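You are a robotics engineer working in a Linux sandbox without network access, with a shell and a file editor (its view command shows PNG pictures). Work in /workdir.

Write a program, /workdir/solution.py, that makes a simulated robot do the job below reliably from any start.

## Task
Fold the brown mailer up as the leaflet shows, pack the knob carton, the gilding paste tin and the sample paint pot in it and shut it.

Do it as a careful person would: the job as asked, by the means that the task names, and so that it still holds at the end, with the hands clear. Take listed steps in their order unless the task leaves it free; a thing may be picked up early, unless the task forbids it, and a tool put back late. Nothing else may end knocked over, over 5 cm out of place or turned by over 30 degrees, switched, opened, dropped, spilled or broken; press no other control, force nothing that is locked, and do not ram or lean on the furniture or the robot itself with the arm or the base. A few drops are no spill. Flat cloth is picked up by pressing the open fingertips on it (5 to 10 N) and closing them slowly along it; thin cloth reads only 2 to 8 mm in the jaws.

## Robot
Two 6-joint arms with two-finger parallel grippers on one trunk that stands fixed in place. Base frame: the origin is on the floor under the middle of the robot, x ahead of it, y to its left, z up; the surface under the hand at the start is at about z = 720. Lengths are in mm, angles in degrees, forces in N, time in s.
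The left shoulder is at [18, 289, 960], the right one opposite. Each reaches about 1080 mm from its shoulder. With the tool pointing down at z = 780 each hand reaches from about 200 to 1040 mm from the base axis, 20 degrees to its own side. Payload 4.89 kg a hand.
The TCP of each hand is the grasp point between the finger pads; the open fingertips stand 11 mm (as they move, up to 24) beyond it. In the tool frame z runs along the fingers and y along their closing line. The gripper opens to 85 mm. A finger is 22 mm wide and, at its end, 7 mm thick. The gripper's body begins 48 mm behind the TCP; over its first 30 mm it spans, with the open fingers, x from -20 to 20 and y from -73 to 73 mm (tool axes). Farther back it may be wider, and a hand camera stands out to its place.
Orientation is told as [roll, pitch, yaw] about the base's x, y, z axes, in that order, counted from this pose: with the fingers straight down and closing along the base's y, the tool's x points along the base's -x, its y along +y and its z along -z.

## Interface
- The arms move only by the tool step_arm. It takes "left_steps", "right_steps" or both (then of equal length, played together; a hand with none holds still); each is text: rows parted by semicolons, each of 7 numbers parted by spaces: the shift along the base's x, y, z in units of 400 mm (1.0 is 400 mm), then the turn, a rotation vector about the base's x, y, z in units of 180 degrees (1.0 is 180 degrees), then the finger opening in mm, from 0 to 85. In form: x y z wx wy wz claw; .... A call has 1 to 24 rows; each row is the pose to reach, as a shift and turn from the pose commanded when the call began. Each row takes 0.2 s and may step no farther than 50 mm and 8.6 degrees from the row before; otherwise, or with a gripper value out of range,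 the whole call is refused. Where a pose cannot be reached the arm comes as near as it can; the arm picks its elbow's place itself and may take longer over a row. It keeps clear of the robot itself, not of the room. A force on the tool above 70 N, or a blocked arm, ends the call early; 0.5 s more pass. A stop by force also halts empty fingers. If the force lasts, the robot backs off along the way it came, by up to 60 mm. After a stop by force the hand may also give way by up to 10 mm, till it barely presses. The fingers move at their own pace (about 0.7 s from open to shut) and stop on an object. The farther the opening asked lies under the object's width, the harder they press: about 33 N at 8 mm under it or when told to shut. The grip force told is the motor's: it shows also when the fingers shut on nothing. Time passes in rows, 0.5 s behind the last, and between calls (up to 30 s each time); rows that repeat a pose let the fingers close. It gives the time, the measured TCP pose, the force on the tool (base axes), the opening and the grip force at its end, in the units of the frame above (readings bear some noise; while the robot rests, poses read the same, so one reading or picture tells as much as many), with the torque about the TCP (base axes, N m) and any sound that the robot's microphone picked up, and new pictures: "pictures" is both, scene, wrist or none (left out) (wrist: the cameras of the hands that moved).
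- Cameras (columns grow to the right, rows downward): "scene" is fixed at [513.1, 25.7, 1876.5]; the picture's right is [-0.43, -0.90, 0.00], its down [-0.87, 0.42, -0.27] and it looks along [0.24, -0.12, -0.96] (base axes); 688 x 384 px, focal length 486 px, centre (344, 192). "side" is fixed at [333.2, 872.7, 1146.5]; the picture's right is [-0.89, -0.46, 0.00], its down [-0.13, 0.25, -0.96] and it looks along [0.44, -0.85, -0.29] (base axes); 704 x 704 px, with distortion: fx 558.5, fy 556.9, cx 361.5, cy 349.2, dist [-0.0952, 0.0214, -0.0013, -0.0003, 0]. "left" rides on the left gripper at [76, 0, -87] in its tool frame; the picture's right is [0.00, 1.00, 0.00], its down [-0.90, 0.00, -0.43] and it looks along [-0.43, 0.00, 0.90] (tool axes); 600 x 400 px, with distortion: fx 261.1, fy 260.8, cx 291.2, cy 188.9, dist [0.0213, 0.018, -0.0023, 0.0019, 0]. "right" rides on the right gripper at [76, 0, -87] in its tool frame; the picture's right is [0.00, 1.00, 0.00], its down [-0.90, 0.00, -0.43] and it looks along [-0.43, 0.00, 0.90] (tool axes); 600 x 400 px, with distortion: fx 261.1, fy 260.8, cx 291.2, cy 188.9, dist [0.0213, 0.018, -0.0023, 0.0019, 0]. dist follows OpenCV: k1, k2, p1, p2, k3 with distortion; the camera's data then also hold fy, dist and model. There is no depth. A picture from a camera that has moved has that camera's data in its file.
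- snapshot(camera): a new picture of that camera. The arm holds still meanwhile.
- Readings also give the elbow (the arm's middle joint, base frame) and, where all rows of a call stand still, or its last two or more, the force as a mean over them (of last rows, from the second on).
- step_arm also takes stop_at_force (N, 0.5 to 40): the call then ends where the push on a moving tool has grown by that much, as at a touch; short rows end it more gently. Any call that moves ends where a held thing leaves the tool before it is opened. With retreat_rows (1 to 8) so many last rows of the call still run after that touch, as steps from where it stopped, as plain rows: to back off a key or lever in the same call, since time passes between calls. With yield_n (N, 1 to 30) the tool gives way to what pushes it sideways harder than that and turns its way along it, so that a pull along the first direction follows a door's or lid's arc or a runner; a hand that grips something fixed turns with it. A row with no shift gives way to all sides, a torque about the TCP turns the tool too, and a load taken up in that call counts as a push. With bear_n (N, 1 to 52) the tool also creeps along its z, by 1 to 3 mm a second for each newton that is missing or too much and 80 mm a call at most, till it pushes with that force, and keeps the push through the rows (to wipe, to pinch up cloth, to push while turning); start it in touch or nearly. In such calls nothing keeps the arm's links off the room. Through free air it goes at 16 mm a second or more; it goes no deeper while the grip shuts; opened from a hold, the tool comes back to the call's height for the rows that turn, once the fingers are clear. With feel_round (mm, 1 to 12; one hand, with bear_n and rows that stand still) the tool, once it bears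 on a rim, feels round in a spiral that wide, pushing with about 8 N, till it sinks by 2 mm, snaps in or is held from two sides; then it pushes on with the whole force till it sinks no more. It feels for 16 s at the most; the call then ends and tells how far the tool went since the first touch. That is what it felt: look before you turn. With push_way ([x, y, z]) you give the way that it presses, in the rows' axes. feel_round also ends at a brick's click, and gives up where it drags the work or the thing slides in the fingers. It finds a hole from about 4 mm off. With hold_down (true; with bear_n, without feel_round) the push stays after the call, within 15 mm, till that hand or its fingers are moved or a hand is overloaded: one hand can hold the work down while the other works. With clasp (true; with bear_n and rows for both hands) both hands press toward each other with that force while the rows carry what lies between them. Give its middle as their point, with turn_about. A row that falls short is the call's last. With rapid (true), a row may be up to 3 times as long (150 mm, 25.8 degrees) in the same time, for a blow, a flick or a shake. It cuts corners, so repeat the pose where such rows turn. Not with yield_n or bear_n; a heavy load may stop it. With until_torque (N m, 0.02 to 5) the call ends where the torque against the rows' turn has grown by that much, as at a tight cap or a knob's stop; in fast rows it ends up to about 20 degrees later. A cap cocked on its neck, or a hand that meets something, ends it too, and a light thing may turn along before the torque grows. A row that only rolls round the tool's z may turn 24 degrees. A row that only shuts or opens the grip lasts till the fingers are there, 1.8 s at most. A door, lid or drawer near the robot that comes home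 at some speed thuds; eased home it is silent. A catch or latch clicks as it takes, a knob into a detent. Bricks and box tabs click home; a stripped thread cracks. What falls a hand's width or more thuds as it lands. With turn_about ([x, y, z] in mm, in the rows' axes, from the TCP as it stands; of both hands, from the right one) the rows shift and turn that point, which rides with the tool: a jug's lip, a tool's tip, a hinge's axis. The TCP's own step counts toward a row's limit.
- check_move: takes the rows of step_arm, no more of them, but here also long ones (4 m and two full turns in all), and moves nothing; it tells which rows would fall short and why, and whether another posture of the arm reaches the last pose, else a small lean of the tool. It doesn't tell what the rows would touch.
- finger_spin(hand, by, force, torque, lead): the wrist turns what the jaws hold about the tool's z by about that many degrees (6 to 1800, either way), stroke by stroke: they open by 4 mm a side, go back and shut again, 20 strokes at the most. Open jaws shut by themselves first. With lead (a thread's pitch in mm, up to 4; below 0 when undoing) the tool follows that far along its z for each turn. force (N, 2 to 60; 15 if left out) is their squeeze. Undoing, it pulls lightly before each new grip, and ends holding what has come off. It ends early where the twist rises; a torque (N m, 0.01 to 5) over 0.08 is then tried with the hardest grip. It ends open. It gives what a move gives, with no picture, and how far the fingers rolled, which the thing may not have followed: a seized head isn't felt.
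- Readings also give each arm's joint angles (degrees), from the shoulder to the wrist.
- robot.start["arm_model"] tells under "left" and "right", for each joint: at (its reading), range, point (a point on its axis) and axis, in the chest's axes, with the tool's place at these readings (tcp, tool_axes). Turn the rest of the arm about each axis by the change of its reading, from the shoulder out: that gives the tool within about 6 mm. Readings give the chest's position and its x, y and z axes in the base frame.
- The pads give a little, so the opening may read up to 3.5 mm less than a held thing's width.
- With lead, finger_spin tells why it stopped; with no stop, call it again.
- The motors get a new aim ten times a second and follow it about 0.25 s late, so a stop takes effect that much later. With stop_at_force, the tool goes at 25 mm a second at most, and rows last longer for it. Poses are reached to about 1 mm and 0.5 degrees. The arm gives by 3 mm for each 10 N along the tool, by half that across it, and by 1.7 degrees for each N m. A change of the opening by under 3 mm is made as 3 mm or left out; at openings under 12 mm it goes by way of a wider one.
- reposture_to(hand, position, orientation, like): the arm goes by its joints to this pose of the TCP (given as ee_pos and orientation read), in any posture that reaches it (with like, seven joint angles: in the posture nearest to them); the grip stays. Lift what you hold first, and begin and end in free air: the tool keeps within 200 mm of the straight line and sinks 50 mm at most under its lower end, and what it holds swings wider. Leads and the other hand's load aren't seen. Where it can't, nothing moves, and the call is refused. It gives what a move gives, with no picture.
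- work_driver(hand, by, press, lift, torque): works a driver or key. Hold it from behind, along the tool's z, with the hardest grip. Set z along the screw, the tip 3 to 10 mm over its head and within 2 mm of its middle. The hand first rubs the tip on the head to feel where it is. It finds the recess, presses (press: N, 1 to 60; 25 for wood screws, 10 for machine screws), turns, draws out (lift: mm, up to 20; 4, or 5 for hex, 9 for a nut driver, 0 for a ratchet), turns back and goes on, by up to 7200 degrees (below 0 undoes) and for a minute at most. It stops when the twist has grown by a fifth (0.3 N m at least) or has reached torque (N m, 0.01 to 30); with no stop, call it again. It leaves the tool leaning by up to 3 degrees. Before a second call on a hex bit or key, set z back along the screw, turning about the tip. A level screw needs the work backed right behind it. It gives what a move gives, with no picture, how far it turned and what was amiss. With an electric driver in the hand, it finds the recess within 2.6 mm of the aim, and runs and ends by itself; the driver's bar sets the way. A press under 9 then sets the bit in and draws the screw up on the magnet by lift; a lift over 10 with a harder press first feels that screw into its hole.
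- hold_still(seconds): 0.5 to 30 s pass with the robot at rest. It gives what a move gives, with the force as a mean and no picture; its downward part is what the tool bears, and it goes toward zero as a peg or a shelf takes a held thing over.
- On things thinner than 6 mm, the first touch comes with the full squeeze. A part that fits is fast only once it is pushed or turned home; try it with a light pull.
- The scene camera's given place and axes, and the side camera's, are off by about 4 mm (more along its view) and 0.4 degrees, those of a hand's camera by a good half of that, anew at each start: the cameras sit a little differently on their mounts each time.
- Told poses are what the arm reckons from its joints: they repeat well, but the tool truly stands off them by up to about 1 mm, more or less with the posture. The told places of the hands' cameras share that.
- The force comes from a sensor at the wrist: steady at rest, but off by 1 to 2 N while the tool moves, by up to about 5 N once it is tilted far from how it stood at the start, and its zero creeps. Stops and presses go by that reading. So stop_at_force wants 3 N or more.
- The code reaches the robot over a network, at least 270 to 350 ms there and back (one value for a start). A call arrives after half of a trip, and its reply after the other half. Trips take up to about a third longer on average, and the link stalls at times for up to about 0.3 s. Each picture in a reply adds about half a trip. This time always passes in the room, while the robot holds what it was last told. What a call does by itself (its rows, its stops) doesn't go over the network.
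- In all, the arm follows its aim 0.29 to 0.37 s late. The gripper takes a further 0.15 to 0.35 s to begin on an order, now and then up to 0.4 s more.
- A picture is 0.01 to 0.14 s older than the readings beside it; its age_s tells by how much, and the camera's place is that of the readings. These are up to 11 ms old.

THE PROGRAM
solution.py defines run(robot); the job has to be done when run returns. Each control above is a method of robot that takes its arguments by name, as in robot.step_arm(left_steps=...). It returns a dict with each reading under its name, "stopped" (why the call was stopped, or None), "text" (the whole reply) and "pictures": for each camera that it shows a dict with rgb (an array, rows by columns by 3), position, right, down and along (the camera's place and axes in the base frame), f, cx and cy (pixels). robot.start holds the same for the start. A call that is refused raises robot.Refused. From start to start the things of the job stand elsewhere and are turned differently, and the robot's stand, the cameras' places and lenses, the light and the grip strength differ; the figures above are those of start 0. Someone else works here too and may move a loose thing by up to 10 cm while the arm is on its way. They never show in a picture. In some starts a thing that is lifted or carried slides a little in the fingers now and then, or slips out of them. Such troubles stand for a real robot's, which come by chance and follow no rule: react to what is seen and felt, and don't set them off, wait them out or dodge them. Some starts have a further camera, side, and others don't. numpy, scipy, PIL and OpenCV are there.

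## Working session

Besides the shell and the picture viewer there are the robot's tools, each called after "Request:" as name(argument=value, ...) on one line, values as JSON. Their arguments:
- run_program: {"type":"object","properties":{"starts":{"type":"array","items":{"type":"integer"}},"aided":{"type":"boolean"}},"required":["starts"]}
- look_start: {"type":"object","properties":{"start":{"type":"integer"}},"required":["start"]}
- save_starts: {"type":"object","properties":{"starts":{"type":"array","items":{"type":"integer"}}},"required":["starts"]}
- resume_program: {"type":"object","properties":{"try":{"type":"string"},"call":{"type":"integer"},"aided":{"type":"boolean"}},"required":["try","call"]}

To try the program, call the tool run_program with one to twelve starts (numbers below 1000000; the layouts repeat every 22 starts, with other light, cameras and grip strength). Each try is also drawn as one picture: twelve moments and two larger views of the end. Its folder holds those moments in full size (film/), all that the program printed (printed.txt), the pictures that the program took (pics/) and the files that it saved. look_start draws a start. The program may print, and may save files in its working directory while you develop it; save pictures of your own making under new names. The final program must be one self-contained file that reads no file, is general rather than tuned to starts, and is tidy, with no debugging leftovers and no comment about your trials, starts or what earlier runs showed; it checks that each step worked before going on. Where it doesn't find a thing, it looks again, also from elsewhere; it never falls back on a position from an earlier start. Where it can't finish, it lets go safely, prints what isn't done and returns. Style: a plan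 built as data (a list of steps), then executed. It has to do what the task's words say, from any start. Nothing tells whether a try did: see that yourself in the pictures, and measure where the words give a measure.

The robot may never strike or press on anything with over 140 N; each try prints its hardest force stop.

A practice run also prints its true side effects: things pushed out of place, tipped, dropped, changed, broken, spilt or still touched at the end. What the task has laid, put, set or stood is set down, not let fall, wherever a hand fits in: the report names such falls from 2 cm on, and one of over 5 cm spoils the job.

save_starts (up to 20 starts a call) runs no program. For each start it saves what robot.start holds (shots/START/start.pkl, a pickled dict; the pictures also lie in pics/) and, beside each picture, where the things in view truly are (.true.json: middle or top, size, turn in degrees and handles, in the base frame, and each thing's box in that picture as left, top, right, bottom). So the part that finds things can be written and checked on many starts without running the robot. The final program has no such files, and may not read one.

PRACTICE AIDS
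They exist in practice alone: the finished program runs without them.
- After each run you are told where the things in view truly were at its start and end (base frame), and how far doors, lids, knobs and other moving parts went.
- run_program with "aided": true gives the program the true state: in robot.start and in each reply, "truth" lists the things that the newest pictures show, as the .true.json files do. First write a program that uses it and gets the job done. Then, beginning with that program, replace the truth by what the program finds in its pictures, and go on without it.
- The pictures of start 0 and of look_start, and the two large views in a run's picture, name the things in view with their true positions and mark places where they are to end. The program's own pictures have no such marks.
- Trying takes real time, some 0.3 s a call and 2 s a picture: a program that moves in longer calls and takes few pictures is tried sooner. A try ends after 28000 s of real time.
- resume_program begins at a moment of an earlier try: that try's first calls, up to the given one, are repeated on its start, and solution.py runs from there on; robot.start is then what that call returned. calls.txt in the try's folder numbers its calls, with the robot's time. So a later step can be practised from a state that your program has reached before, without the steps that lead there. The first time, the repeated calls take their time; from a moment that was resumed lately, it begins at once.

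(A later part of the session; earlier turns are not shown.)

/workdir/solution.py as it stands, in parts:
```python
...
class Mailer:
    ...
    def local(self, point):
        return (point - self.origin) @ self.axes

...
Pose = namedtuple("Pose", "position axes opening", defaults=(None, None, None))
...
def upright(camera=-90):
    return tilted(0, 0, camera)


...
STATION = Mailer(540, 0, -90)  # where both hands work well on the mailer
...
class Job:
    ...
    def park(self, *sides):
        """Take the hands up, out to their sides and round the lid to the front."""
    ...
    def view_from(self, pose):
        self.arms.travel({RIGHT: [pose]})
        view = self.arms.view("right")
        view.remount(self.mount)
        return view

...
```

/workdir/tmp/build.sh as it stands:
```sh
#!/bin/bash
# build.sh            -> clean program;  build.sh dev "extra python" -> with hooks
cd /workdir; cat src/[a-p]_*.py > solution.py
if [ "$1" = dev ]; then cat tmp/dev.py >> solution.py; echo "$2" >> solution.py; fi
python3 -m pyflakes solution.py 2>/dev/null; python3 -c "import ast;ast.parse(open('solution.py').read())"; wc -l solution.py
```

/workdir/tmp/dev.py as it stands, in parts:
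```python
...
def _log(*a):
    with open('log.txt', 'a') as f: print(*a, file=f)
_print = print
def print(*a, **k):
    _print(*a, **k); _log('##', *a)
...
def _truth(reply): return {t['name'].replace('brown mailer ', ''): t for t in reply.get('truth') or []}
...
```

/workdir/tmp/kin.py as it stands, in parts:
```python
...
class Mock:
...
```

```bash
cd /workdir; for d in $(ls -d runs/05*); do echo "== $d"; grep "LOOK\|TRUE\|mount\|##" $d/log.txt; done
```

```text
== runs/050_start1
## ## ## ## ## ## ## ## ## ## ## ## ## ## ## ## ## ## ## ## ## ## ## ## ## ## ## ## ## ## ## ## ## ## ## ## ## ## ## ## ## ## ## ## ## ## ## ## ## ## ## ## ## ## ## ## ## ## ## ## ## ## ## ## ## ## ## ## ## ## ## ## ## ## ## ## ## ## ## ## ## ## ## ## ## ## ## ## ## ## ## ## ## ## ## ## ## ## ## ## ## ## ## ## ## ## ## ## ## ## ## ## ## ## ## ## ## ## ## ## ## ## ## ## ## ## ## ## ## ## ## ## ## ## ## ## ## ## ## ## ## ## ## ## ## ## ## ## ## ## ## ## ## ## ## ## ## ## ## ## ## ## ## ## ## ## ## ## ## ## ## ## ## ## ## ## ## ## ## ## ## ## ## ## ## ## ## ## ## ## ## ## ## ## ## ## ## ## ## ## ## ## ## ## ## ## ## ## ## ## ## ## ## ## ## ## ## ## ## ## ## ## ## ## ## ## ## ## ## ## ## ## ## ## ## ## ## ## ## ## ## ## ## ## ## ## ## ## ## ## ## ## ## ## ## ## ## ## ## ## ## ## ## ## ## ## ## ## ## ## ## ## ## ## ## ## ## ## ## ## ## ## ## ## ## ## ## ## ## ## ## ## ## ## ## ## ## ## ## ## ## ## ## ## ## ## ## ## ## ## ## ## ## ## ## ## ## ## ## ## ## ## ## ## ## ## ## ## ## ## ## ## ## ## ## ## ## ## ## ## ## ## ## ## ## ## ## ## ## ## ## ## ## ## ## ## ## ## ## ## ## ## ## ## ## ## ## ## ## ## ## ## ## ## ## ## ## ## ## ## ## ## ## ## ## ## ## ## ## ## ## ## ## ## ## ## ## ## ## ## ## ## ## ## ## ## ## ## ## ## ## ## ## ## ## ## ## ## ## ## ## ## ## ## ## ## ## ## ## ## ## ## ## ## ## ##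 ## ## ## ## ## ## ## ## ## ## ## ## ## ## ## ## ## ## ## ## ## ## ## ## ## ## ## ## ## ## ## ## ## ## ## ## ## ## ## ## ## ## ## ## ## ## ## ## ## ## ## ## ## ## ## ## ## ## ## ## STEP lay the blank square after call 0
## ## ## ## ## ## ## ## ## ## ## ## ## ## ## ## ## ## ## ## ## ## ## ## ## ## ## ## ## ## ## ## ## ## ## ## ## ## ## ## ## ## ## ## ## ## ## ## ## ## ## ## ## ## ## ## ## ## ## ## ## ## ## ## ## ## ## ## ## ## ## ## ## ## ## ## ## ## ## ## ## ## ## ## ## ## ## ## ## ## ## ## ## ## ## ## ## ## ## ## ## ## ## ## ## ## ## ## ## ## ## ## ## ## ## ## ## ## ## ## ## ## ## ## ## ## ## ## ## ## ## ## ## ## ## ## ## ## ## ## ## ## ## ## ## ## ## ## ## ## ## ## ## ## ## ## ## ## ## ## ## ## ## ## ## ## ## ## ## ## ## ## ## ## ## ## ## ## ## ## ## ## ## ## ## ## ## ## ## ## ## ## ## ## ## ## ## ## ## ## ## ## ## ## ## ## ## ## ## ## ## ## ## ## ## ## ## ## ## ## ## ## ## ## ## ## ## ## ## ## ## ## ## ## ## ## ## ## ## ## ## ## ## ## ## ## ## ## ## ## ## ## ## ## ## ## ## ## ## ## ## ## ## ## ## ## ## ## ## ## ## ## ## ## ## ## ## ## ## ## ## ## ## ## ## ## ## ## ## ## ## ## ## ## ## ## ## ## ## ## ## ## ## ## ## ## ## ## ## ## ## ## ## ## ## ## ## ## ## ## ## ## ## ## ## ## ## ## ## ## ## ## ## ## ## ## ## ## ## ## ## ## ## ## ## ## ## ## ## ## ## ## ## ## ## ## ## ## ## ## ## ## ## ## ## ## ## ## ## ## ## ## ## ## ## ## ## ## ## ## ## ## ## ## ## ## ## ## ## ## ## ## ## ## ## ## ## ## ## ## ## ## ## ## ## ## ## ## ## ## ## ## ## ## ## ## ## ## ## ## ## ## ## ## ## ## ## ## ## ## ## ## ## ## ## ## ## ## ## ## ## ## ## ## ## ## ## ## ## ## ## ## ## ## ## ## ## ## ## ## ## ## ## ## ## ## ## ## ## ## ## ## ## ## ## ## ## ## ## ## ## ## ## ## ## ## ## ## ## ## ## ## ## ## ## STEP lay the blank square after call 0
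## ## ## ## ## ## ## ## ## ## ## ## ## ## ## ## ## ## ## ## ## ## ## ## ## ## ## ## ## ## ## ## ## ## ## ## ## ## ## ## ## ## ## ## ## ## ## ## ## ## ## ## ## ## ## ## ## ## ## ## ## ## ## ## ## ## ## ## ## ## ## ## ## ## ## ## ## ## ## ## ## ## ## ## ## ## ## ## ## ## ## ## ## ## ## ## ## ## ## ## ## ## ## ## ## ## ## ## ## ## ## ## ## ## ## ## ## ## ## ## ## ## ## ## ## ## ## ## ## ## ## ## ## ## ## ## ## ## ## ## ## ## ## ## ## ## ## ## ## ## ## ## ## ## ## ## ## ## ## ## ## ## ## ## ## ## ## ## ## ## ## ## ## ## ## ## ## ## ## ## ## ## ## ## ## ## ## ## ## ## ## ## ## ## ## ## ## ## ## ## ## ## ## ## ## ## ## ## ## ## ## ## ## ## ## ## ## ## ## ## ## ## ## ## ## ## ## ## ## ## ## ## ## ## ## ## ## ## ## ## ## ## ## ## ## ## ## ## ## ## ## ## ## ## ## ## ## ## ## ## ## ## ## ## ## ## ## ## ## ## ## ## ## ## ## ## ## ## ## ## ## ## ## ## ## ## ## ## ## ## ## ## ## ## ## ## ## ## ## ## ## ## ## ## ## ## ## ## ## ## ## ## ## ## ## ## ## ## ## ## ## ## ## ## ## ## ## ## ## ## ## ## ## ## ## ## ## ## ## ## ## ## ## ## ## ## ## ## ## ## ## ## ## ## ## ## ## ## ## ## ## ## ## ## ## ## ## ## ## ## ## ## ## ## ## ## ## ## ## ## ## ## ## ## ## ## ## ## ## ## ## ## ## ## ## ## ## ## ## ## ## ## ## ## ## ## ## ## ## ## ## ## ## ## ## ## ## ## ## ## ## ## ## ## ## ## ## ## ## ## ## ## ## ## ## ## ## ## ## ## ## ## ## ## ## ## ## ## ## ## ## ## ## ## ## ## ## ## ## ## ## ## ## ## ## ## ## ## ## ## ## ## ## ## ## ## ## ## ## ## ## ## ## ## ## ## ## ## ## ## ## ## ## ## STEP lay the blank square after call 0
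## ## ## ## ## ## ## ## ## ## ## ## ## ## ## ## ## ## ## ## ## ## ## ## ## ## ## ## ## ## ## ## ## ## ## ## ## ## ## ## ## ## ## ## ## ## ## ## ## ## ## ## ## ## ## ## ## ## ## ## ## ## ## ## ## ## ## ## ## ## ## ## ## ## ## ## ## ## ## ## ## ## ## ## ## ## ## ## ## ## ## ## ## ## ## ## ## ## ## ## ## ## ## ## ## ## ## ## ## ## ## ## ## ## ## ## ## ## ## ## ## ## ## ## ## ## ## ## ## ## ## ## ## ## ## ## ## ## ## ## ## ## ## ## ## ## ## ## ## ## ## ## ## ## ## ## ## ## ## ## ## ## ## ## ## ## ## ## ## ## ## ## ## ## ## ## ## ## ## ## ## ## ## ## ## ## ## ## ## ## ## ## ## ## ## ## ## ## ## ## ## ## ## ## ## ## ## ## ## ## ## ## ## ## ## ## ## ## ## ## ## ## ## ## ## ## ## ## ## ## ## ## ## ## ## ## ## ## ## ## ## ## ## ## ## ## ## ## ## ## ## ## ## ## ## ## ## ## ## ## ## ## ## ## ## ## ## ## ## ## ## ## ## ## ## ## ## ## ## ## ## ## ## ## ## ## ## ## ## ## ## ## ## ## ## ## ## ## ## ## ## ## ## ## ## ## ## ## ## ## ## ## ## ## ## ## ## ## ## ## ## ## ## ## ## ## ## ## ## ## ## ## ## ## ## ## ## ## ## ## ## ## ## ## ## ## ## ## ## ## ## ## ## ## ## ## ## ## ## ## ## ## ## ## ## ## ## ## ## ## ## ## ## ## ## ## ## ## ## ## ## ## ## ## ## ## ## ## ## ## ## ## ## ## ## ## ## ## ## ## ## ## ## ## ## ## ## ## ## ## ## ## ## ## ## ## ## ## ## ## ## ## ## ## ## ## ## ## ## ## ## ## ## ## ## ## ## ## ## ## ## ## ## ## ## ## ## ## ## ## ## ## ## ## ## ## ## ## ## ## ## ## ## ## ## ## ## ## ## ## ## ## ## ## ## ## ## ## ## ## ## ## ## ## ## ## ## ## ## ## ## ## ## STEP lay the blank square after call 0
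## ## ## ## ## ## ## ## ## ## ## ## ## ## ## ## ## ## ## ## ## ## ## ## ## ## ## ## ## ## ## ## ## ## ## ## ## ## ## ## ## ## ## ## ## ## ## ## ## ## ## ## ## ## ## ## ## ## ## ## ## ## ## ## ## ## ## ## ## ## ## ## ## ## ## ## ## ## ## ## ## ## ## ## ## ## ## ## ## ## ## ## ## ## ## ## ## ## ## ## ## ## ## ## ## ## ## ## ## ## ## ## ## ## ## ## ## ## ## ## ## ## ## ## ## ## ## ## ## ## ## ## ## ## ## ## ## ## ## ## ## ## ## ## ## ## ## ## ## ## ## ## ## ## ## ## ## ## ## ## ## ## ## ## ## ## ## ## ## ## ## ## ## ## ## ## ## ## ## ## ## ## ## ## ## ## ## ## ## ## ## ## ## ## ## ## ## ## ## ## ## ## ## ## ## ## ## ## ## ## ## ## ## ## ## ## ## ## ## ## ## ## ## ## ## ## ## ## ## ## ## ## ## ## ## ## ## ## ## ## ## ## ## ## ## ## ## ## ## ## ## ## ## ## ## ## ## ## ## ## ## ## ## ## ## ## ## ## ## ## ## ## ## ## ## ## ## ## ## ## ## ## ## ## ## ## ## ## ## ## ## ## ## ## ## ## ## ## ## ## ## ## ## ## ## ## ## ## ## ## ## ## ## ## ## ## ## ## ## ## ## ## ## ## ## ## ## ## ## ## ## ## ## ## ## ## ## ## ## ## ## ## ## ## ## ## ## ## ## ## ## ## ## ## ## ## ## ## ## ## ## ## ## ## ## ## ## ## ## ## ## ## ## ## ## ## ## ## ## ## ## ## ## ## ## ## ## ## ## ## ## ## ## ## ## ## ## ## ## ## ## ## ## ## ## ## ## ## ## ## ## ## ## ## ## ## ## ## ## ## ## ## ## ## ## ## ## ## ## ## ## ## ## ## ## ## ## ## ## ## ## ## ## ## ## ## ## ## ## ## ## ## ## ## ## ## ## ## ## ## ## ## ## ## ## ## ## ## ## ## ## ## ## ## ## ## ## ## ## ## ## ## ## ## ## ## ## ## ## ## ## ## STEP lay the blank square after call 0
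## ## ## ## ## ## ## ## ## ## ## ## ## ## ## ## ## ## ## ## ## ## ## ## ## ## ## ## ## ## ## ## ## ## ## ## ## ## ## ## ## ## ## ## ## ## ## ## ## ## ## ## ## ## ## ## ## ## ## ## ## ## ## ## ## ## ## ## ## ## ## ## ## ## ## ## ## ## ## ## ## ## ## ## ## ## ## ## ## ## ## ## ## ## ## ## ## ## ## ## ## ## ## ## ## ## ## ## ## ## ## ## ## ## ## ## ## ## ## ## ## ## ## ## ## ## ## ## ## ## ## ## ## ## ## ## ## ## ## ## ## ## ## ## ## ## ## ## ## ## ## ## ## ## ## ## ## ## ## ## ## ## ## ## ## ## ## ## ## ## ## ## ## ## ## ## ## ## ## ## ## ## ## ## ## ## ## ## ## ## ## ## ## ## ## ## ## ## ## ## ## ## ## ## ## ## ## ## ## ## ## ## ## ## ## ## ## ## ## ## ## ## ## ## ## ## ## ## ## ## ## ## ## ## ## ## ## ## ## ## ## ## ## ## ## ## ## ## ## ## ## ## ## ## ## ## ## ## ## ## ## ## ## ## ## ## ## ## ## ## ## ## ## ## ## ## ## ## ## ## ## ## ## ## ## ## ## ## ## ## ## ## ## ## ## ## ## ## ## ## ## ## ## ## ## ## ## ## ## ## ## ## ## ## ## ## ## ## ## ## ## ## ## ## ## ## ## ## ## ## ## ## ## ## ## ## ## ## ## ## ## ## ## ## ## ## ## ## ## ## ## ## ## ## ## ## ## ## ## ## ## ## ## ## ## ## ## ## ## ## ## ## ## ## ## ## ## ## ## ## ## ## ## ## ## ## ## ## ## ## ## ## ## ## ## ## ## ## ## ## ## ## ## ## ## ## ## ## ## ## ## ## ## ## ## ## ## ## ## ## ## ## ## ## ## ## ## ## ## ## ## ## ## ## ## ## ## ## ## ## ## ## ## ## ## ## ## ## ## ## ## ## ## ## ## ## ## ## ## ## ## ## ## ## ## ## ## ## ## ## ## ## ## ## ## ## ## ## ## ## ## ## ## ## ## ## ## ## ## ## ## STEP lay the blank square after call 0
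## ## ## ## ## ## ## ## ## ## ## ## ## ## ## ## ## ## ## ## ## ## ## ## ## ## ## ## ## ## ## ## ## ## ## ## ## ## ## ## ## ## ## ## ## ## ## ## ## ## ## ## ## ## ## ## ## ## ## ## ## ## ## ## ## ## ## ## ## ## ## ## ## ## ## ## ## ## ## ## ## ## ## ## ## ## ## ## ## ## ## ## ## ## ## ## ## ## ## ## ## ## ## ## ## ## ## ## ## ## ## ## ## ## ## ## ## ## ## ## ## ## ## ## ## ## ## ## ## ## ## ## ## ## ## ## ## ## ## ## ## ## ## ## ## ## ## ## ## ## ## ## ## ## ## ## ## ## ## ## ## ## ## ## ## ## ## ## ## ## ## ## ## ## ## ## ## ## ## ## ## ## ## ## ## ## ## ## ## ## ## ## ## ## ## ## ## ## ## ## ## ## ## ## ## ## ## ## ## ## ## ## ## ## ## ## ## ## ## ## ## ## ## ## ## ## ## ## ## ## ## ## ## ## ## ## ## ## ## ## ## ## ## ## ## ## ## ## ## ## ## ## ## ## ## ## ## ## ## ## ## ## ## ## ## ## ## ## ## ## ## ## ## ## ## ## ## ## ## ## ## ## ## ## ## ## ## ## ## ## ## ## ## ## ## ## ## ## ## ## ## ## ## ## ## ## ## ## ## ## ## ## ## ## ## ## ## ## ## ## ## ## ## ## ## ## ## ## ## ## ## ## ## ## ## ## ## ## ## ## ## ## ## ## ## ## ## ## ## ## ## ## ## ## ## ## ## ## ## ## ## ## ## ## ## ## ## ## ## ## ## ## ## ## ## ## ## ## ## ## ## ## ## ## ## ## ## ## ## ## ## ## ## ## ## ## ## ## ## ## ## ## ## ## ## ## ## ## ## ## ## ## ## ## ## ## ## ## ## ## ## ## ## ## ## ## ## ## ## ## ## ## ## ## ## ## ## ## ## ## ## ## ## ## ## ## ## ## ## ## ## ## ## ## ## ## ## ## ## ## ## ## ## ## ## ## ## ## ## ## ## ## ## ## ## ## ## ## ## ## ## ## ## ## ## ## ## ## ## ## STEP lay the blank square after call 0
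## ## ## ## ## ## ## ## ## ## ## ## ## ## ## ## ## ## ## ## ## ## ## ## ## ## ## ## ## ## ## ## ## ## ## ## ## ## ## ## ## ## ## ## ## ## ## ## ## ## ## ## ## ## ## ## ## ## ## ## ## ## ## ## ## ## ## ## ## ## ## ## ## ## ## ## ## ## ## ## ## ## ## ## ## ## ## ## ## ## ## ## ## ## ## ## ## ## ## ## ## ## ## ## ## ## ## ## ## ## ## ## ## ## ## ## ## ## ## ## ## ## ## ## ## ## ## ## ## ## ## ## ## ## ## ## ## ## ## ## ## ## ## ## ## ## ## ## ## ## ## ## ## ## ## ## ## ## ## ## ## ## ## ## ## ## ## ## ## ## ## ## ## ## ## ## ## ## ## ## ## ## ## ## ## ## ## ## ## ## ## ## ## ## ## ## ## ## ## ## ## ## ## ## ## ## ## ## ## ## ## ## ## ## ## ## ## ## ## ## ## ## ## ## ## ## ## ## ## ## ## ## ## ## ## ## ## ## ## ## ## ## ## ## ## ## ## ## ## ## ## ## ## ## ## ## ## ## ## ## ## ## ## ## ## ## ## ## ## ## ## ## ## ## ## ## ## ## ## ## ## ## ## ## ## ## ## ## ## ## ## ## ## ## ## ## ## ## ## ## ## ## ## ## ## ## ## ## ## ## ## ## ## ## ## ## ## ## ## ## ## ## ## ## ## ## ## ## ## ## ## ## ## ## ## ## ## ## ## ## ## ## ## ## ## ## ## ## ## ## ## ## ## ## ## ## ## ## ## ## ## ## ## ## ## ## ## ## ## ## ## ## ## ## ## ## ## ## ## ## ## ## ## ## ## ## ## ## ## ## ## ## ## ## ## ## ## ## ## ## ## ## ## ## ## ## ## ## ## ## ## ## ## ## ## ## ## ## ## ## ## ## ## ## ## ## ## ## ## ## ## ## ## ## ## ## ## ## ## ## ## ## ## ## ## ## ## ## ## ## ## ## ## ## ## ## ## ## ## ## ## ## ## ## ## ## ## ## ## ## ## ## ## ## ## ## ## ## ## ## ## ## ## ## ## ## ## ## ## STEP lay the blank square after call 0
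## ## ## ## ## ## ## ## ## ## ## ## ## ## ## ## ## ## ## ## ## ## ## ## ## ## ## ## ## ## ## ## ## ## ## ## ## ## ## ## ## ## ## ## ## ## ## ## ## ## ## ## ## ## ## ## ## ## ## ## ## ## ## ## ## ## ## ## ## ## ## ## ## ## ## ## ## ## ## ## ## ## ## ## ## ## ## ## ## ## ## ## ## ## ## ## ## ## ## ## ## ## ## ## ## ## ## ## ## ## ## ## ## ## ## ## ## ## ## ## ## ## ## ## ## ## ## ## ## ## ## ## ## ## ## ## ## ## ## ## ## ## ## ## ## ## ## ## ## ## ## ## ## ## ## ## ## ## ## ## ## ## ## ## ## ## ## ## ## ## ## ## ## ## ## ## ## ## ## ## ## ## ## ## ## ## ## ## ## ## ## ## ## ## ## ## ## ## ## ## ## ## ## ## ## ## ## ## ## ## ## ## ## ## ## ## ## ## ## ## ## ## ## ## ## ## ## ## ## ## ## ## ## ## ## ## ## ## ## ## ## ## ## ## ## ## ## ## ## ## ## ## ## ## ## ## ## ## ## ## ## ## ## ## ## ## ## ## ## ## ## ## ## ## ## ## ## ## ## ## ## ## ## ## ## ## ## ## ## ## ## ## ## ## ## ## ## ## ## ## ## ## ## ## ## ## ## ## ## ## ## ## ## ## ## ## ## ## ## ## ## ## ## ## ## ## ## ## ## ## ## ## ## ## ## ## ## ## ## ## ## ## ## ## ## ## ## ## ## ## ## ## ## ## ## ## ## ## ## ## ## ## ## ## ## ## ## ## ## ## ## ## ## ## ## ## ## ## ## ## ## ## ## ## ## ## ## ## ## ## ## ## ## ## ## ## ## ## ## ## ## ## ## ## ## ## ## ## ## ## ## ## ## ## ## ## ## ## ## ## ## ## ## ## ## ## ## ## ## ## ## ## ## ## ## ## ## ## ## ## ## ## ## ## ## ## ## ## ## ## ## ## ## ## ## ## ## ## ## ## ## ## ## ## ## ## ## ## ## ## ## ## ## ## ## ## ## ## ## ## ## ## ## ## ## ## ## ## STEP lay the blank square after call 0
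## ## ## ## ## ## ## ## ## ## ## ## ## ## ## ## ## ## ## ## ## ## ## ## ## ## ## ## ## ## ## ## ## ## ## ## ## ## ## ## ## ## ## ## ## ## ## ## ## ## ## ## ## ## ## ## ## ## ## ## ## ## ## ## ## ## ## ## ## ## ## ## ## ## ## ## ## ## ## ## ## ## ## ## ## ## ## ## ## ## ## ## ## ## ## ## ## ## ## ## ## ## ## ## ## ## ## ## ## ## ## ## ## ## ## ## ## ## ## ## ## ## ## ## ## ## ## ## ## ## ## ## ## ## ## ## ## ## ## ## ## ## ## ## ## ## ## ## ## ## ## ## ## ## ## ## ## ## ## ## ## ## ## ## ## ## ## ## ## ## ## ## ## ## ## ## ## ## ## ## ## ## ## ## ## ## ## ## ## ## ## ## ## ## ## ## ## ## ## ## ## ## ## ## ## ## ## ## ## ## ## ## ## ## ## ## ## ## ## ## ## ## ## ## ## ## ## ## ## ## ## ## ## ## ## ## ## ## ## ## ## ## ## ## ## ## ## ## ## ## ## ## ## ## ## ## ## ## ## ## ## ## ## ## ## ## ## ## ## ## ## ## ## ## ## ## ## ## ## ## ## ## ## ## ## ## ## ## ## ## ## ## ## ## ## ## ## ## ## ## ## ## ## ## ## ## ## ## ## ## ## ## ## ## ## ## ## ## ## ## ## ## ## ## ## ## ## ## ## ## ## ## ## ## ## ## ## ## ## ## ## ## ## ## ## ## ## ## ## ## ## ## ## ## ## ## ## ## ## ## ## ## ## ## ## ## ## ## ## ## ## ## ## ## ## ## ## ## ## ## ## ## ## ## ## ## ## ## ## ## ## ## ## ## ## ## ## ## ## ## ## ## ## ## ## ## ## ## ## ## ## ## ## ## ## ## ## ## ## ## ## ## ## ## ## ## ## ## ## ## ## ## ## ## ## ## ## ## ## ## ## ## ## ## ## ## ## ## ## ## ## ## ## ## ## ## ## ## ## ## ## ## ## ## ## ## ## ## ## ## ## ## ## ## ## ## ## ## ## ## ## ## ## ## ## ## ## STEP lay the blank square after call 0
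< truncated lines 13-2897 >
...## ## ## ## ## ## ## ## ## ## ## ## ## ## ## ## ## ## ## ## ## ## ## ## ## ## ## ## ## ## ## ## ## ## ## ## ## ## ## ## ## ## ## ## ## ## ## ## ## ## ## ## ## ## ## ## ## ## ## ## ## ## ## ## ## ## ## STEP lay the blank square after call 0
## ## ## ## ## ## ## ## ## ## ## ## ## ## ## ## ## ## ## ## ## ## ## ## ## ## ## ## ## ## ## ## ## ## ## ## ## ## ## ## ## ## ## ## ## ## ## ## ## ## ## ## ## ## ## ## ## ## ## ## ## ## ## ## ## ## ## ## ## ## ## ## ## ## ## ## ## ## ## ## ## ## ## ## ## ## STEP lay the blank square after call 0
## ## ## ## ## ## ## ## ## ## ## ## ## ## ## ## ## ## ## ## ## ## ## ## ## ## ## ## ## ## ## ## ## ## ## ## ## ## ## ## ## ## ## ## ## ## ## ## ## ## ## ## ## ## ## ## ## ## ## ## ## ## ## ## ## ## ## ## ## ## ## ## ## ## ## ## ## ## ## ## ## ## ## ## ## STEP lay the blank square after call 0
## ## ## ## ## ## ## ## ## ## ## ## ## ## ## ## ## ## ## ## ## ## ## ## ## ## ## ## ## ## ## ## ## ## ## ## ## ## ## ## ## ## ## ## ## ## ## ## ## ## ## ## ## ## ## ## ## ## ## ## ## ## ## ## ## ## ## ## ## ## ## ## ## ## ## ## ## ## ## ## ## ## ## ## STEP lay the blank square after call 0
## ## ## ## ## ## ## ## ## ## ## ## ## ## ## ## ## ## ## ## ## ## ## ## ## ## ## ## ## ## ## ## ## ## ## ## ## ## ## ## ## ## ## ## ## ## ## ## ## ## ## ## ## ## ## ## ## ## ## ## ## ## ## ## ## ## ## ## ## ## ## ## ## ## ## ## ## ## ## ## ## ## ## STEP lay the blank square after call 0
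## ## ## ## ## ## ## ## ## ## ## ## ## ## ## ## ## ## ## ## ## ## ## ## ## ## ## ## ## ## ## ## ## ## ## ## ## ## ## ## ## ## ## ## ## ## ## ## ## ## ## ## ## ## ## ## ## ## ## ## ## ## ## ## ## ## ## ## ## ## ## ## ## ## ## ## ## ## ## ## ## ## STEP lay the blank square after call 0
## ## ## ## ## ## ## ## ## ## ## ## ## ## ## ## ## ## ## ## ## ## ## ## ## ## ## ## ## ## ## ## ## ## ## ## ## ## ## ## ## ## ## ## ## ## ## ## ## ## ## ## ## ## ## ## ## ## ## ## ## ## ## ## ## ## ## ## ## ## ## ## ## ## ## ## ## ## ## ## ## STEP lay the blank square after call 0
## ## ## ## ## ## ## ## ## ## ## ## ## ## ## ## ## ## ## ## ## ## ## ## ## ## ## ## ## ## ## ## ## ## ## ## ## ## ## ## ## ## ## ## ## ## ## ## ## ## ## ## ## ## ## ## ## ## ## ## ## ## ## ## ## ## ## ## ## ## ## ## ## ## ## ## ## ## ## ## STEP lay the blank square after call 0
## ## ## ## ## ## ## ## ## ## ## ## ## ## ## ## ## ## ## ## ## ## ## ## ## ## ## ## ## ## ## ## ## ## ## ## ## ## ## ## ## ## ## ## ## ## ## ## ## ## ## ## ## ## ## ## ## ## ## ## ## ## ## ## ## ## ## ## ## ## ## ## ## ## ## ## ## ## ## STEP lay the blank square after call 0
## ## ## ## ## ## ## ## ## ## ## ## ## ## ## ## ## ## ## ## ## ## ## ## ## ## ## ## ## ## ## ## ## ## ## ## ## ## ## ## ## ## ## ## ## ## ## ## ## ## ## ## ## ## ## ## ## ## ## ## ## ## ## ## ## ## ## ## ## ## ## ## ## ## ## ## ## ## STEP lay the blank square after call 0
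## ## ## ## ## ## ## ## ## ## ## ## ## ## ## ## ## ## ## ## ## ## ## ## ## ## ## ## ## ## ## ## ## ## ## ## ## ## ## ## ## ## ## ## ## ## ## ## ## ## ## ## ## ## ## ## ## ## ## ## ## ## ## ## ## ## ## ## ## ## ## ## ## ## ## ## ## STEP lay the blank square after call 0
## ## ## ## ## ## ## ## ## ## ## ## ## ## ## ## ## ## ## ## ## ## ## ## ## ## ## ## ## ## ## ## ## ## ## ## ## ## ## ## ## ## ## ## ## ## ## ## ## ## ## ## ## ## ## ## ## ## ## ## ## ## ## ## ## ## ## ## ## ## ## ## ## ## ## ## STEP lay the blank square after call 0
## ## ## ## ## ## ## ## ## ## ## ## ## ## ## ## ## ## ## ## ## ## ## ## ## ## ## ## ## ## ## ## ## ## ## ## ## ## ## ## ## ## ## ## ## ## ## ## ## ## ## ## ## ## ## ## ## ## ## ## ## ## ## ## ## ## ## ## ## ## ## ## ## ## ## STEP lay the blank square after call 0
## ## ## ## ## ## ## ## ## ## ## ## ## ## ## ## ## ## ## ## ## ## ## ## ## ## ## ## ## ## ## ## ## ## ## ## ## ## ## ## ## ## ## ## ## ## ## ## ## ## ## ## ## ## ## ## ## ## ## ## ## ## ## ## ## ## ## ## ## ## ## ## ## ## STEP lay the blank square after call 0
## ## ## ## ## ## ## ## ## ## ## ## ## ## ## ## ## ## ## ## ## ## ## ## ## ## ## ## ## ## ## ## ## ## ## ## ## ## ## ## ## ## ## ## ## ## ## ## ## ## ## ## ## ## ## ## ## ## ## ## ## ## ## ## ## ## ## ## ## ## ## ## ## STEP lay the blank square after call 0
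## ## ## ## ## ## ## ## ## ## ## ## ## ## ## ## ## ## ## ## ## ## ## ## ## ## ## ## ## ## ## ## ## ## ## ## ## ## ## ## ## ## ## ## ## ## ## ## ## ## ## ## ## ## ## ## ## ## ## ## ## ## ## ## ## ## ## ## ## ## ## ## STEP lay the blank square after call 0
## ## ## ## ## ## ## ## ## ## ## ## ## ## ## ## ## ## ## ## ## ## ## ## ## ## ## ## ## ## ## ## ## ## ## ## ## ## ## ## ## ## ## ## ## ## ## ## ## ## ## ## ## ## ## ## ## ## ## ## ## ## ## ## ## ## ## ## ## ## ## STEP lay the blank square after call 0
## ## ## ## ## ## ## ## ## ## ## ## ## ## ## ## ## ## ## ## ## ## ## ## ## ## ## ## ## ## ## ## ## ## ## ## ## ## ## ## ## ## ## ## ## ## ## ## ## ## ## ## ## ## ## ## ## ## ## ## ## ## ## ## ## ## ## ## ## ## STEP lay the blank square after call 0
## ## ## ## ## ## ## ## ## ## ## ## ## ## ## ## ## ## ## ## ## ## ## ## ## ## ## ## ## ## ## ## ## ## ## ## ## ## ## ## ## ## ## ## ## ## ## ## ## ## ## ## ## ## ## ## ## ## ## ## ## ## ## ## ## ## ## ## ## STEP lay the blank square after call 0
## ## ## ## ## ## ## ## ## ## ## ## ## ## ## ## ## ## ## ## ## ## ## ## ## ## ## ## ## ## ## ## ## ## ## ## ## ## ## ## ## ## ## ## ## ## ## ## ## ## ## ## ## ## ## ## ## ## ## ## ## ## ## ## ## ## ## ## STEP lay the blank square after call 0
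## ## ## ## ## ## ## ## ## ## ## ## ## ## ## ## ## ## ## ## ## ## ## ## ## ## ## ## ## ## ## ## ## ## ## ## ## ## ## ## ## ## ## ## ## ## ## ## ## ## ## ## ## ## ## ## ## ## ## ## ## ## ## ## ## ## ## STEP lay the blank square after call 0
## ## ## ## ## ## ## ## ## ## ## ## ## ## ## ## ## ## ## ## ## ## ## ## ## ## ## ## ## ## ## ## ## ## ## ## ## ## ## ## ## ## ## ## ## ## ## ## ## ## ## ## ## ## ## ## ## ## ## ## ## ## ## ## ## ## STEP lay the blank square after call 0
## ## ## ## ## ## ## ## ## ## ## ## ## ## ## ## ## ## ## ## ## ## ## ## ## ## ## ## ## ## ## ## ## ## ## ## ## ## ## ## ## ## ## ## ## ## ## ## ## ## ## ## ## ## ## ## ## ## ## ## ## ## ## ## ## STEP lay the blank square after call 0
## ## ## ## ## ## ## ## ## ## ## ## ## ## ## ## ## ## ## ## ## ## ## ## ## ## ## ## ## ## ## ## ## ## ## ## ## ## ## ## ## ## ## ## ## ## ## ## ## ## ## ## ## ## ## ## ## ## ## ## ## ## ## ## STEP lay the blank square after call 0
## ## ## ## ## ## ## ## ## ## ## ## ## ## ## ## ## ## ## ## ## ## ## ## ## ## ## ## ## ## ## ## ## ## ## ## ## ## ## ## ## ## ## ## ## ## ## ## ## ## ## ## ## ## ## ## ## ## ## ## ## ## ## STEP lay the blank square after call 0
## ## ## ## ## ## ## ## ## ## ## ## ## ## ## ## ## ## ## ## ## ## ## ## ## ## ## ## ## ## ## ## ## ## ## ## ## ## ## ## ## ## ## ## ## ## ## ## ## ## ## ## ## ## ## ## ## ## ## ## ## ## STEP lay the blank square after call 0
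## ## ## ## ## ## ## ## ## ## ## ## ## ## ## ## ## ## ## ## ## ## ## ## ## ## ## ## ## ## ## ## ## ## ## ## ## ## ## ## ## ## ## ## ## ## ## ## ## ## ## ## ## ## ## ## ## ## ## ## ## STEP lay the blank square after call 0
## ## ## ## ## ## ## ## ## ## ## ## ## ## ## ## ## ## ## ## ## ## ## ## ## ## ## ## ## ## ## ## ## ## ## ## ## ## ## ## ## ## ## ## ## ## ## ## ## ## ## ## ## ## ## ## ## ## ## ## STEP lay the blank square after call 0
## ## ## ## ## ## ## ## ## ## ## ## ## ## ## ## ## ## ## ## ## ## ## ## ## ## ## ## ## ## ## ## ## ## ## ## ## ## ## ## ## ## ## ## ## ## ## ## ## ## ## ## ## ## ## ## ## ## ## STEP lay the blank square after call 0
## ## ## ## ## ## ## ## ## ## ## ## ## ## ## ## ## ## ## ## ## ## ## ## ## ## ## ## ## ## ## ## ## ## ## ## ## ## ## ## ## ## ## ## ## ## ## ## ## ## ## ## ## ## ## ## ## ## STEP lay the blank square after call 0
## ## ## ## ## ## ## ## ## ## ## ## ## ## ## ## ## ## ## ## ## ## ## ## ## ## ## ## ## ## ## ## ## ## ## ## ## ## ## ## ## ## ## ## ## ## ## ## ## ## ## ## ## ## ## ## ## STEP lay the blank square after call 0
## ## ## ## ## ## ## ## ## ## ## ## ## ## ## ## ## ## ## ## ## ## ## ## ## ## ## ## ## ## ## ## ## ## ## ## ## ## ## ## ## ## ## ## ## ## ## ## ## ## ## ## ## ## ## ## STEP lay the blank square after call 0
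## ## ## ## ## ## ## ## ## ## ## ## ## ## ## ## ## ## ## ## ## ## ## ## ## ## ## ## ## ## ## ## ## ## ## ## ## ## ## ## ## ## ## ## ## ## ## ## ## ## ## ## ## ## ## STEP lay the blank square after call 0
## ## ## ## ## ## ## ## ## ## ## ## ## ## ## ## ## ## ## ## ## ## ## ## ## ## ## ## ## ## ## ## ## ## ## ## ## ## ## ## ## ## ## ## ## ## ## ## ## ## ## ## ## ## STEP lay the blank square after call 0
## ## ## ## ## ## ## ## ## ## ## ## ## ## ## ## ## ## ## ## ## ## ## ## ## ## ## ## ## ## ## ## ## ## ## ## ## ## ## ## ## ## ## ## ## ## ## ## ## ## ## ## ## STEP lay the blank square after call 0
## ## ## ## ## ## ## ## ## ## ## ## ## ## ## ## ## ## ## ## ## ## ## ## ## ## ## ## ## ## ## ## ## ## ## ## ## ## ## ## ## ## ## ## ## ## ## ## ## ## ## ## STEP lay the blank square after call 0
## ## ## ## ## ## ## ## ## ## ## ## ## ## ## ## ## ## ## ## ## ## ## ## ## ## ## ## ## ## ## ## ## ## ## ## ## ## ## ## ## ## ## ## ## ## ## ## ## ## ## STEP lay the blank square after call 0
## ## ## ## ## ## ## ## ## ## ## ## ## ## ## ## ## ## ## ## ## ## ## ## ## ## ## ## ## ## ## ## ## ## ## ## ## ## ## ## ## ## ## ## ## ## ## ## ## ## STEP lay the blank square after call 0
## ## ## ## ## ## ## ## ## ## ## ## ## ## ## ## ## ## ## ## ## ## ## ## ## ## ## ## ## ## ## ## ## ## ## ## ## ## ## ## ## ## ## ## ## ## ## ## ## STEP lay the blank square after call 0
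## ## ## ## ## ## ## ## ## ## ## ## ## ## ## ## ## ## ## ## ## ## ## ## ## ## ## ## ## ## ## ## ## ## ## ## ## ## ## ## ## ## ## ## ## ## ## ## STEP lay the blank square after call 0
## ## ## ## ## ## ## ## ## ## ## ## ## ## ## ## ## ## ## ## ## ## ## ## ## ## ## ## ## ## ## ## ## ## ## ## ## ## ## ## ## ## ## ## ## ## ## STEP lay the blank square after call 0
## ## ## ## ## ## ## ## ## ## ## ## ## ## ## ## ## ## ## ## ## ## ## ## ## ## ## ## ## ## ## ## ## ## ## ## ## ## ## ## ## ## ## ## ## ## STEP lay the blank square after call 0
## ## ## ## ## ## ## ## ## ## ## ## ## ## ## ## ## ## ## ## ## ## ## ## ## ## ## ## ## ## ## ## ## ## ## ## ## ## ## ## ## ## ## ## ## STEP lay the blank square after call 0
## ## ## ## ## ## ## ## ## ## ## ## ## ## ## ## ## ## ## ## ## ## ## ## ## ## ## ## ## ## ## ## ## ## ## ## ## ## ## ## ## ## ## ## STEP lay the blank square after call 0
## ## ## ## ## ## ## ## ## ## ## ## ## ## ## ## ## ## ## ## ## ## ## ## ## ## ## ## ## ## ## ## ## ## ## ## ## ## ## ## ## ## ## STEP lay the blank square after call 0
## ## ## ## ## ## ## ## ## ## ## ## ## ## ## ## ## ## ## ## ## ## ## ## ## ## ## ## ## ## ## ## ## ## ## ## ## ## ## ## ## ## STEP lay the blank square after call 0
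## ## ## ## ## ## ## ## ## ## ## ## ## ## ## ## ## ## ## ## ## ## ## ## ## ## ## ## ## ## ## ## ## ## ## ## ## ## ## ## ## STEP lay the blank square after call 0
## ## ## ## ## ## ## ## ## ## ## ## ## ## ## ## ## ## ## ## ## ## ## ## ## ## ## ## ## ## ## ## ## ## ## ## ## ## ## ## STEP lay the blank square after call 0
## ## ## ## ## ## ## ## ## ## ## ## ## ## ## ## ## ## ## ## ## ## ## ## ## ## ## ## ## ## ## ## ## ## ## ## ## ## ## STEP lay the blank square after call 0
## ## ## ## ## ## ## ## ## ## ## ## ## ## ## ## ## ## ## ## ## ## ## ## ## ## ## ## ## ## ## ## ## ## ## ## ## ## STEP lay the blank square after call 0
## ## ## ## ## ## ## ## ## ## ## ## ## ## ## ## ## ## ## ## ## ## ## ## ## ## ## ## ## ## ## ## ## ## ## ## ## STEP lay the blank square after call 0
## ## ## ## ## ## ## ## ## ## ## ## ## ## ## ## ## ## ## ## ## ## ## ## ## ## ## ## ## ## ## ## ## ## ## ## STEP lay the blank square after call 0
## ## ## ## ## ## ## ## ## ## ## ## ## ## ## ## ## ## ## ## ## ## ## ## ## ## ## ## ## ## ## ## ## ## ## STEP lay the blank square after call 0
## ## ## ## ## ## ## ## ## ## ## ## ## ## ## ## ## ## ## ## ## ## ## ## ## ## ## ## ## ## ## ## ## ## STEP lay the blank square after call 0
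## ## ## ## ## ## ## ## ## ## ## ## ## ## ## ## ## ## ## ## ## ## ## ## ## ## ## ## ## ## ## ## ## STEP lay the blank square after call 0
## ## ## ## ## ## ## ## ## ## ## ## ## ## ## ## ## ## ## ## ## ## ## ## ## ## ## ## ## ## ## ## STEP lay the blank square after call 0
## ## ## ## ## ## ## ## ## ## ## ## ## ## ## ## ## ## ## ## ## ## ## ## ## ## ## ## ## ## ## STEP lay the blank square after call 0
## ## ## ## ## ## ## ## ## ## ## ## ## ## ## ## ## ## ## ## ## ## ## ## ## ## ## ## ## ## STEP lay the blank square after call 0
## ## ## ## ## ## ## ## ## ## ## ## ## ## ## ## ## ## ## ## ## ## ## ## ## ## ## ## ## STEP lay the blank square after call 0
## ## ## ## ## ## ## ## ## ## ## ## ## ## ## ## ## ## ## ## ## ## ## ## ## ## ## ## STEP lay the blank square after call 0
## ## ## ## ## ## ## ## ## ## ## ## ## ## ## ## ## ## ## ## ## ## ## ## ## ## ## STEP lay the blank square after call 0
## ## ## ## ## ## ## ## ## ## ## ## ## ## ## ## ## ## ## ## ## ## ## ## ## ## STEP lay the blank square after call 0
## ## ## ## ## ## ## ## ## ## ## ## ## ## ## ## ## ## ## ## ## ## ## ## ## STEP lay the blank square after call 0
## ## ## ## ## ## ## ## ## ## ## ## ## ## ## ## ## ## ## ## ## ## ## ## STEP lay the blank square after call 0
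## ## ## ## ## ## ## ## ## ## ## ## ## ## ## ## ## ## ## ## ## ## ## STEP lay the blank square after call 0
## ## ## ## ## ## ## ## ## ## ## ## ## ## ## ## ## ## ## ## ## ## STEP lay the blank square after call 0
## ## ## ## ## ## ## ## ## ## ## ## ## ## ## ## ## ## ## ## ## STEP lay the blank square after call 0
## ## ## ## ## ## ## ## ## ## ## ## ## ## ## ## ## ## ## ## STEP lay the blank square after call 0
## ## ## ## ## ## ## ## ## ## ## ## ## ## ## ## ## ## ## STEP lay the blank square after call 0
## ## ## ## ## ## ## ## ## ## ## ## ## ## ## ## ## ## STEP lay the blank square after call 0
## ## ## ## ## ## ## ## ## ## ## ## ## ## ## ## ## STEP lay the blank square after call 0
## ## ## ## ## ## ## ## ## ## ## ## ## ## ## ## STEP lay the blank square after call 0
## ## ## ## ## ## ## ## ## ## ## ## ## ## ## STEP lay the blank square after call 0
## ## ## ## ## ## ## ## ## ## ## ## ## ## STEP lay the blank square after call 0
## ## ## ## ## ## ## ## ## ## ## ## ## STEP lay the blank square after call 0
## ## ## ## ## ## ## ## ## ## ## ## STEP lay the blank square after call 0
## ## ## ## ## ## ## ## ## ## ## STEP lay the blank square after call 0
## ## ## ## ## ## ## ## ## ## STEP lay the blank square after call 0
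## ## ## ## ## ## ## ## ## STEP lay the blank square after call 0
## ## ## ## ## ## ## ## STEP lay the blank square after call 0
## ## ## ## ## ## ## STEP lay the blank square after call 0
## ## ## ## ## ## STEP lay the blank square after call 0
## ## ## ## ## STEP lay the blank square after call 0
## ## ## ## STEP lay the blank square after call 0
## ## ## STEP lay the blank square after call 0
## ## STEP lay the blank square after call 0
## STEP lay the blank square after call 0
```

```bash
cd /workdir && rm -rf runs/050_*/log.txt 2>/dev/null; sed -i "s/with open('log.txt', 'a') as f: print(\*a, file=f)/with open('log.txt', 'a') as f: _print(*a, file=f)/" tmp/dev.py && cat > tmp/after_goods.py <<'E'
LAST=2
def AFTER(job):
    job.park(); job.arms.frame=STATION
    job.view_from(Pose((460,190,360),upright(),0)); T=_truth(job.arms.robot.shot); out={'vantage':(job.arms.robot.n,T),'mount':job.mount}
    for n in ('gilding paste tin','knob carton','sample paint pot'):
        if n in T:
            p=STATION.local(np.array(T[n]['centre'])); job.view_from(Pose((p[0],p[1]+76,130),upright(),70)); out[n]=(job.arms.robot.n,_truth(job.arms.robot.shot))
    _pickle.dump(out,open('goods.pkl','wb'))
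E
tmp/build.sh dev "$(cat tmp/after_goods.py)"; cat > tmp/smoke.py <<'E'
import sys,os; sys.path.insert(0,'/workdir/tmp')
from kin import *
import tempfile; src=open('/workdir/solution.py').read(); os.chdir(tempfile.mkdtemp())
class M(Mock):
    def step_arm(s,**k):
        r=Mock.step_arm(s,**k)
        if 'stop_at_force' in k and k['stop_at_force']!=5: r['stopped']='stopped in row 1 (x): the force on the tool changed'
        return r
G={}; exec(src,G); m=M(0); G['run'](m); print('smoke ok',m.n)
E
timeout 500 python3 tmp/smoke.py 2>&1 | grep -v "^!!!" | cut -c1-200 | tail -12
```

```text
1034 solution.py
lay the blank square
  setback: the blank does not come square
lay the blank square
  setback: the blank does not come square
lay the blank square
  setback: the blank does not come square
lay the blank square
  setback: the blank does not come square
Giving up (4 tries did not do it). Not done: lay the blank square; measure the blank.
sim 610 real 17 calls 293
smoke ok 252
```

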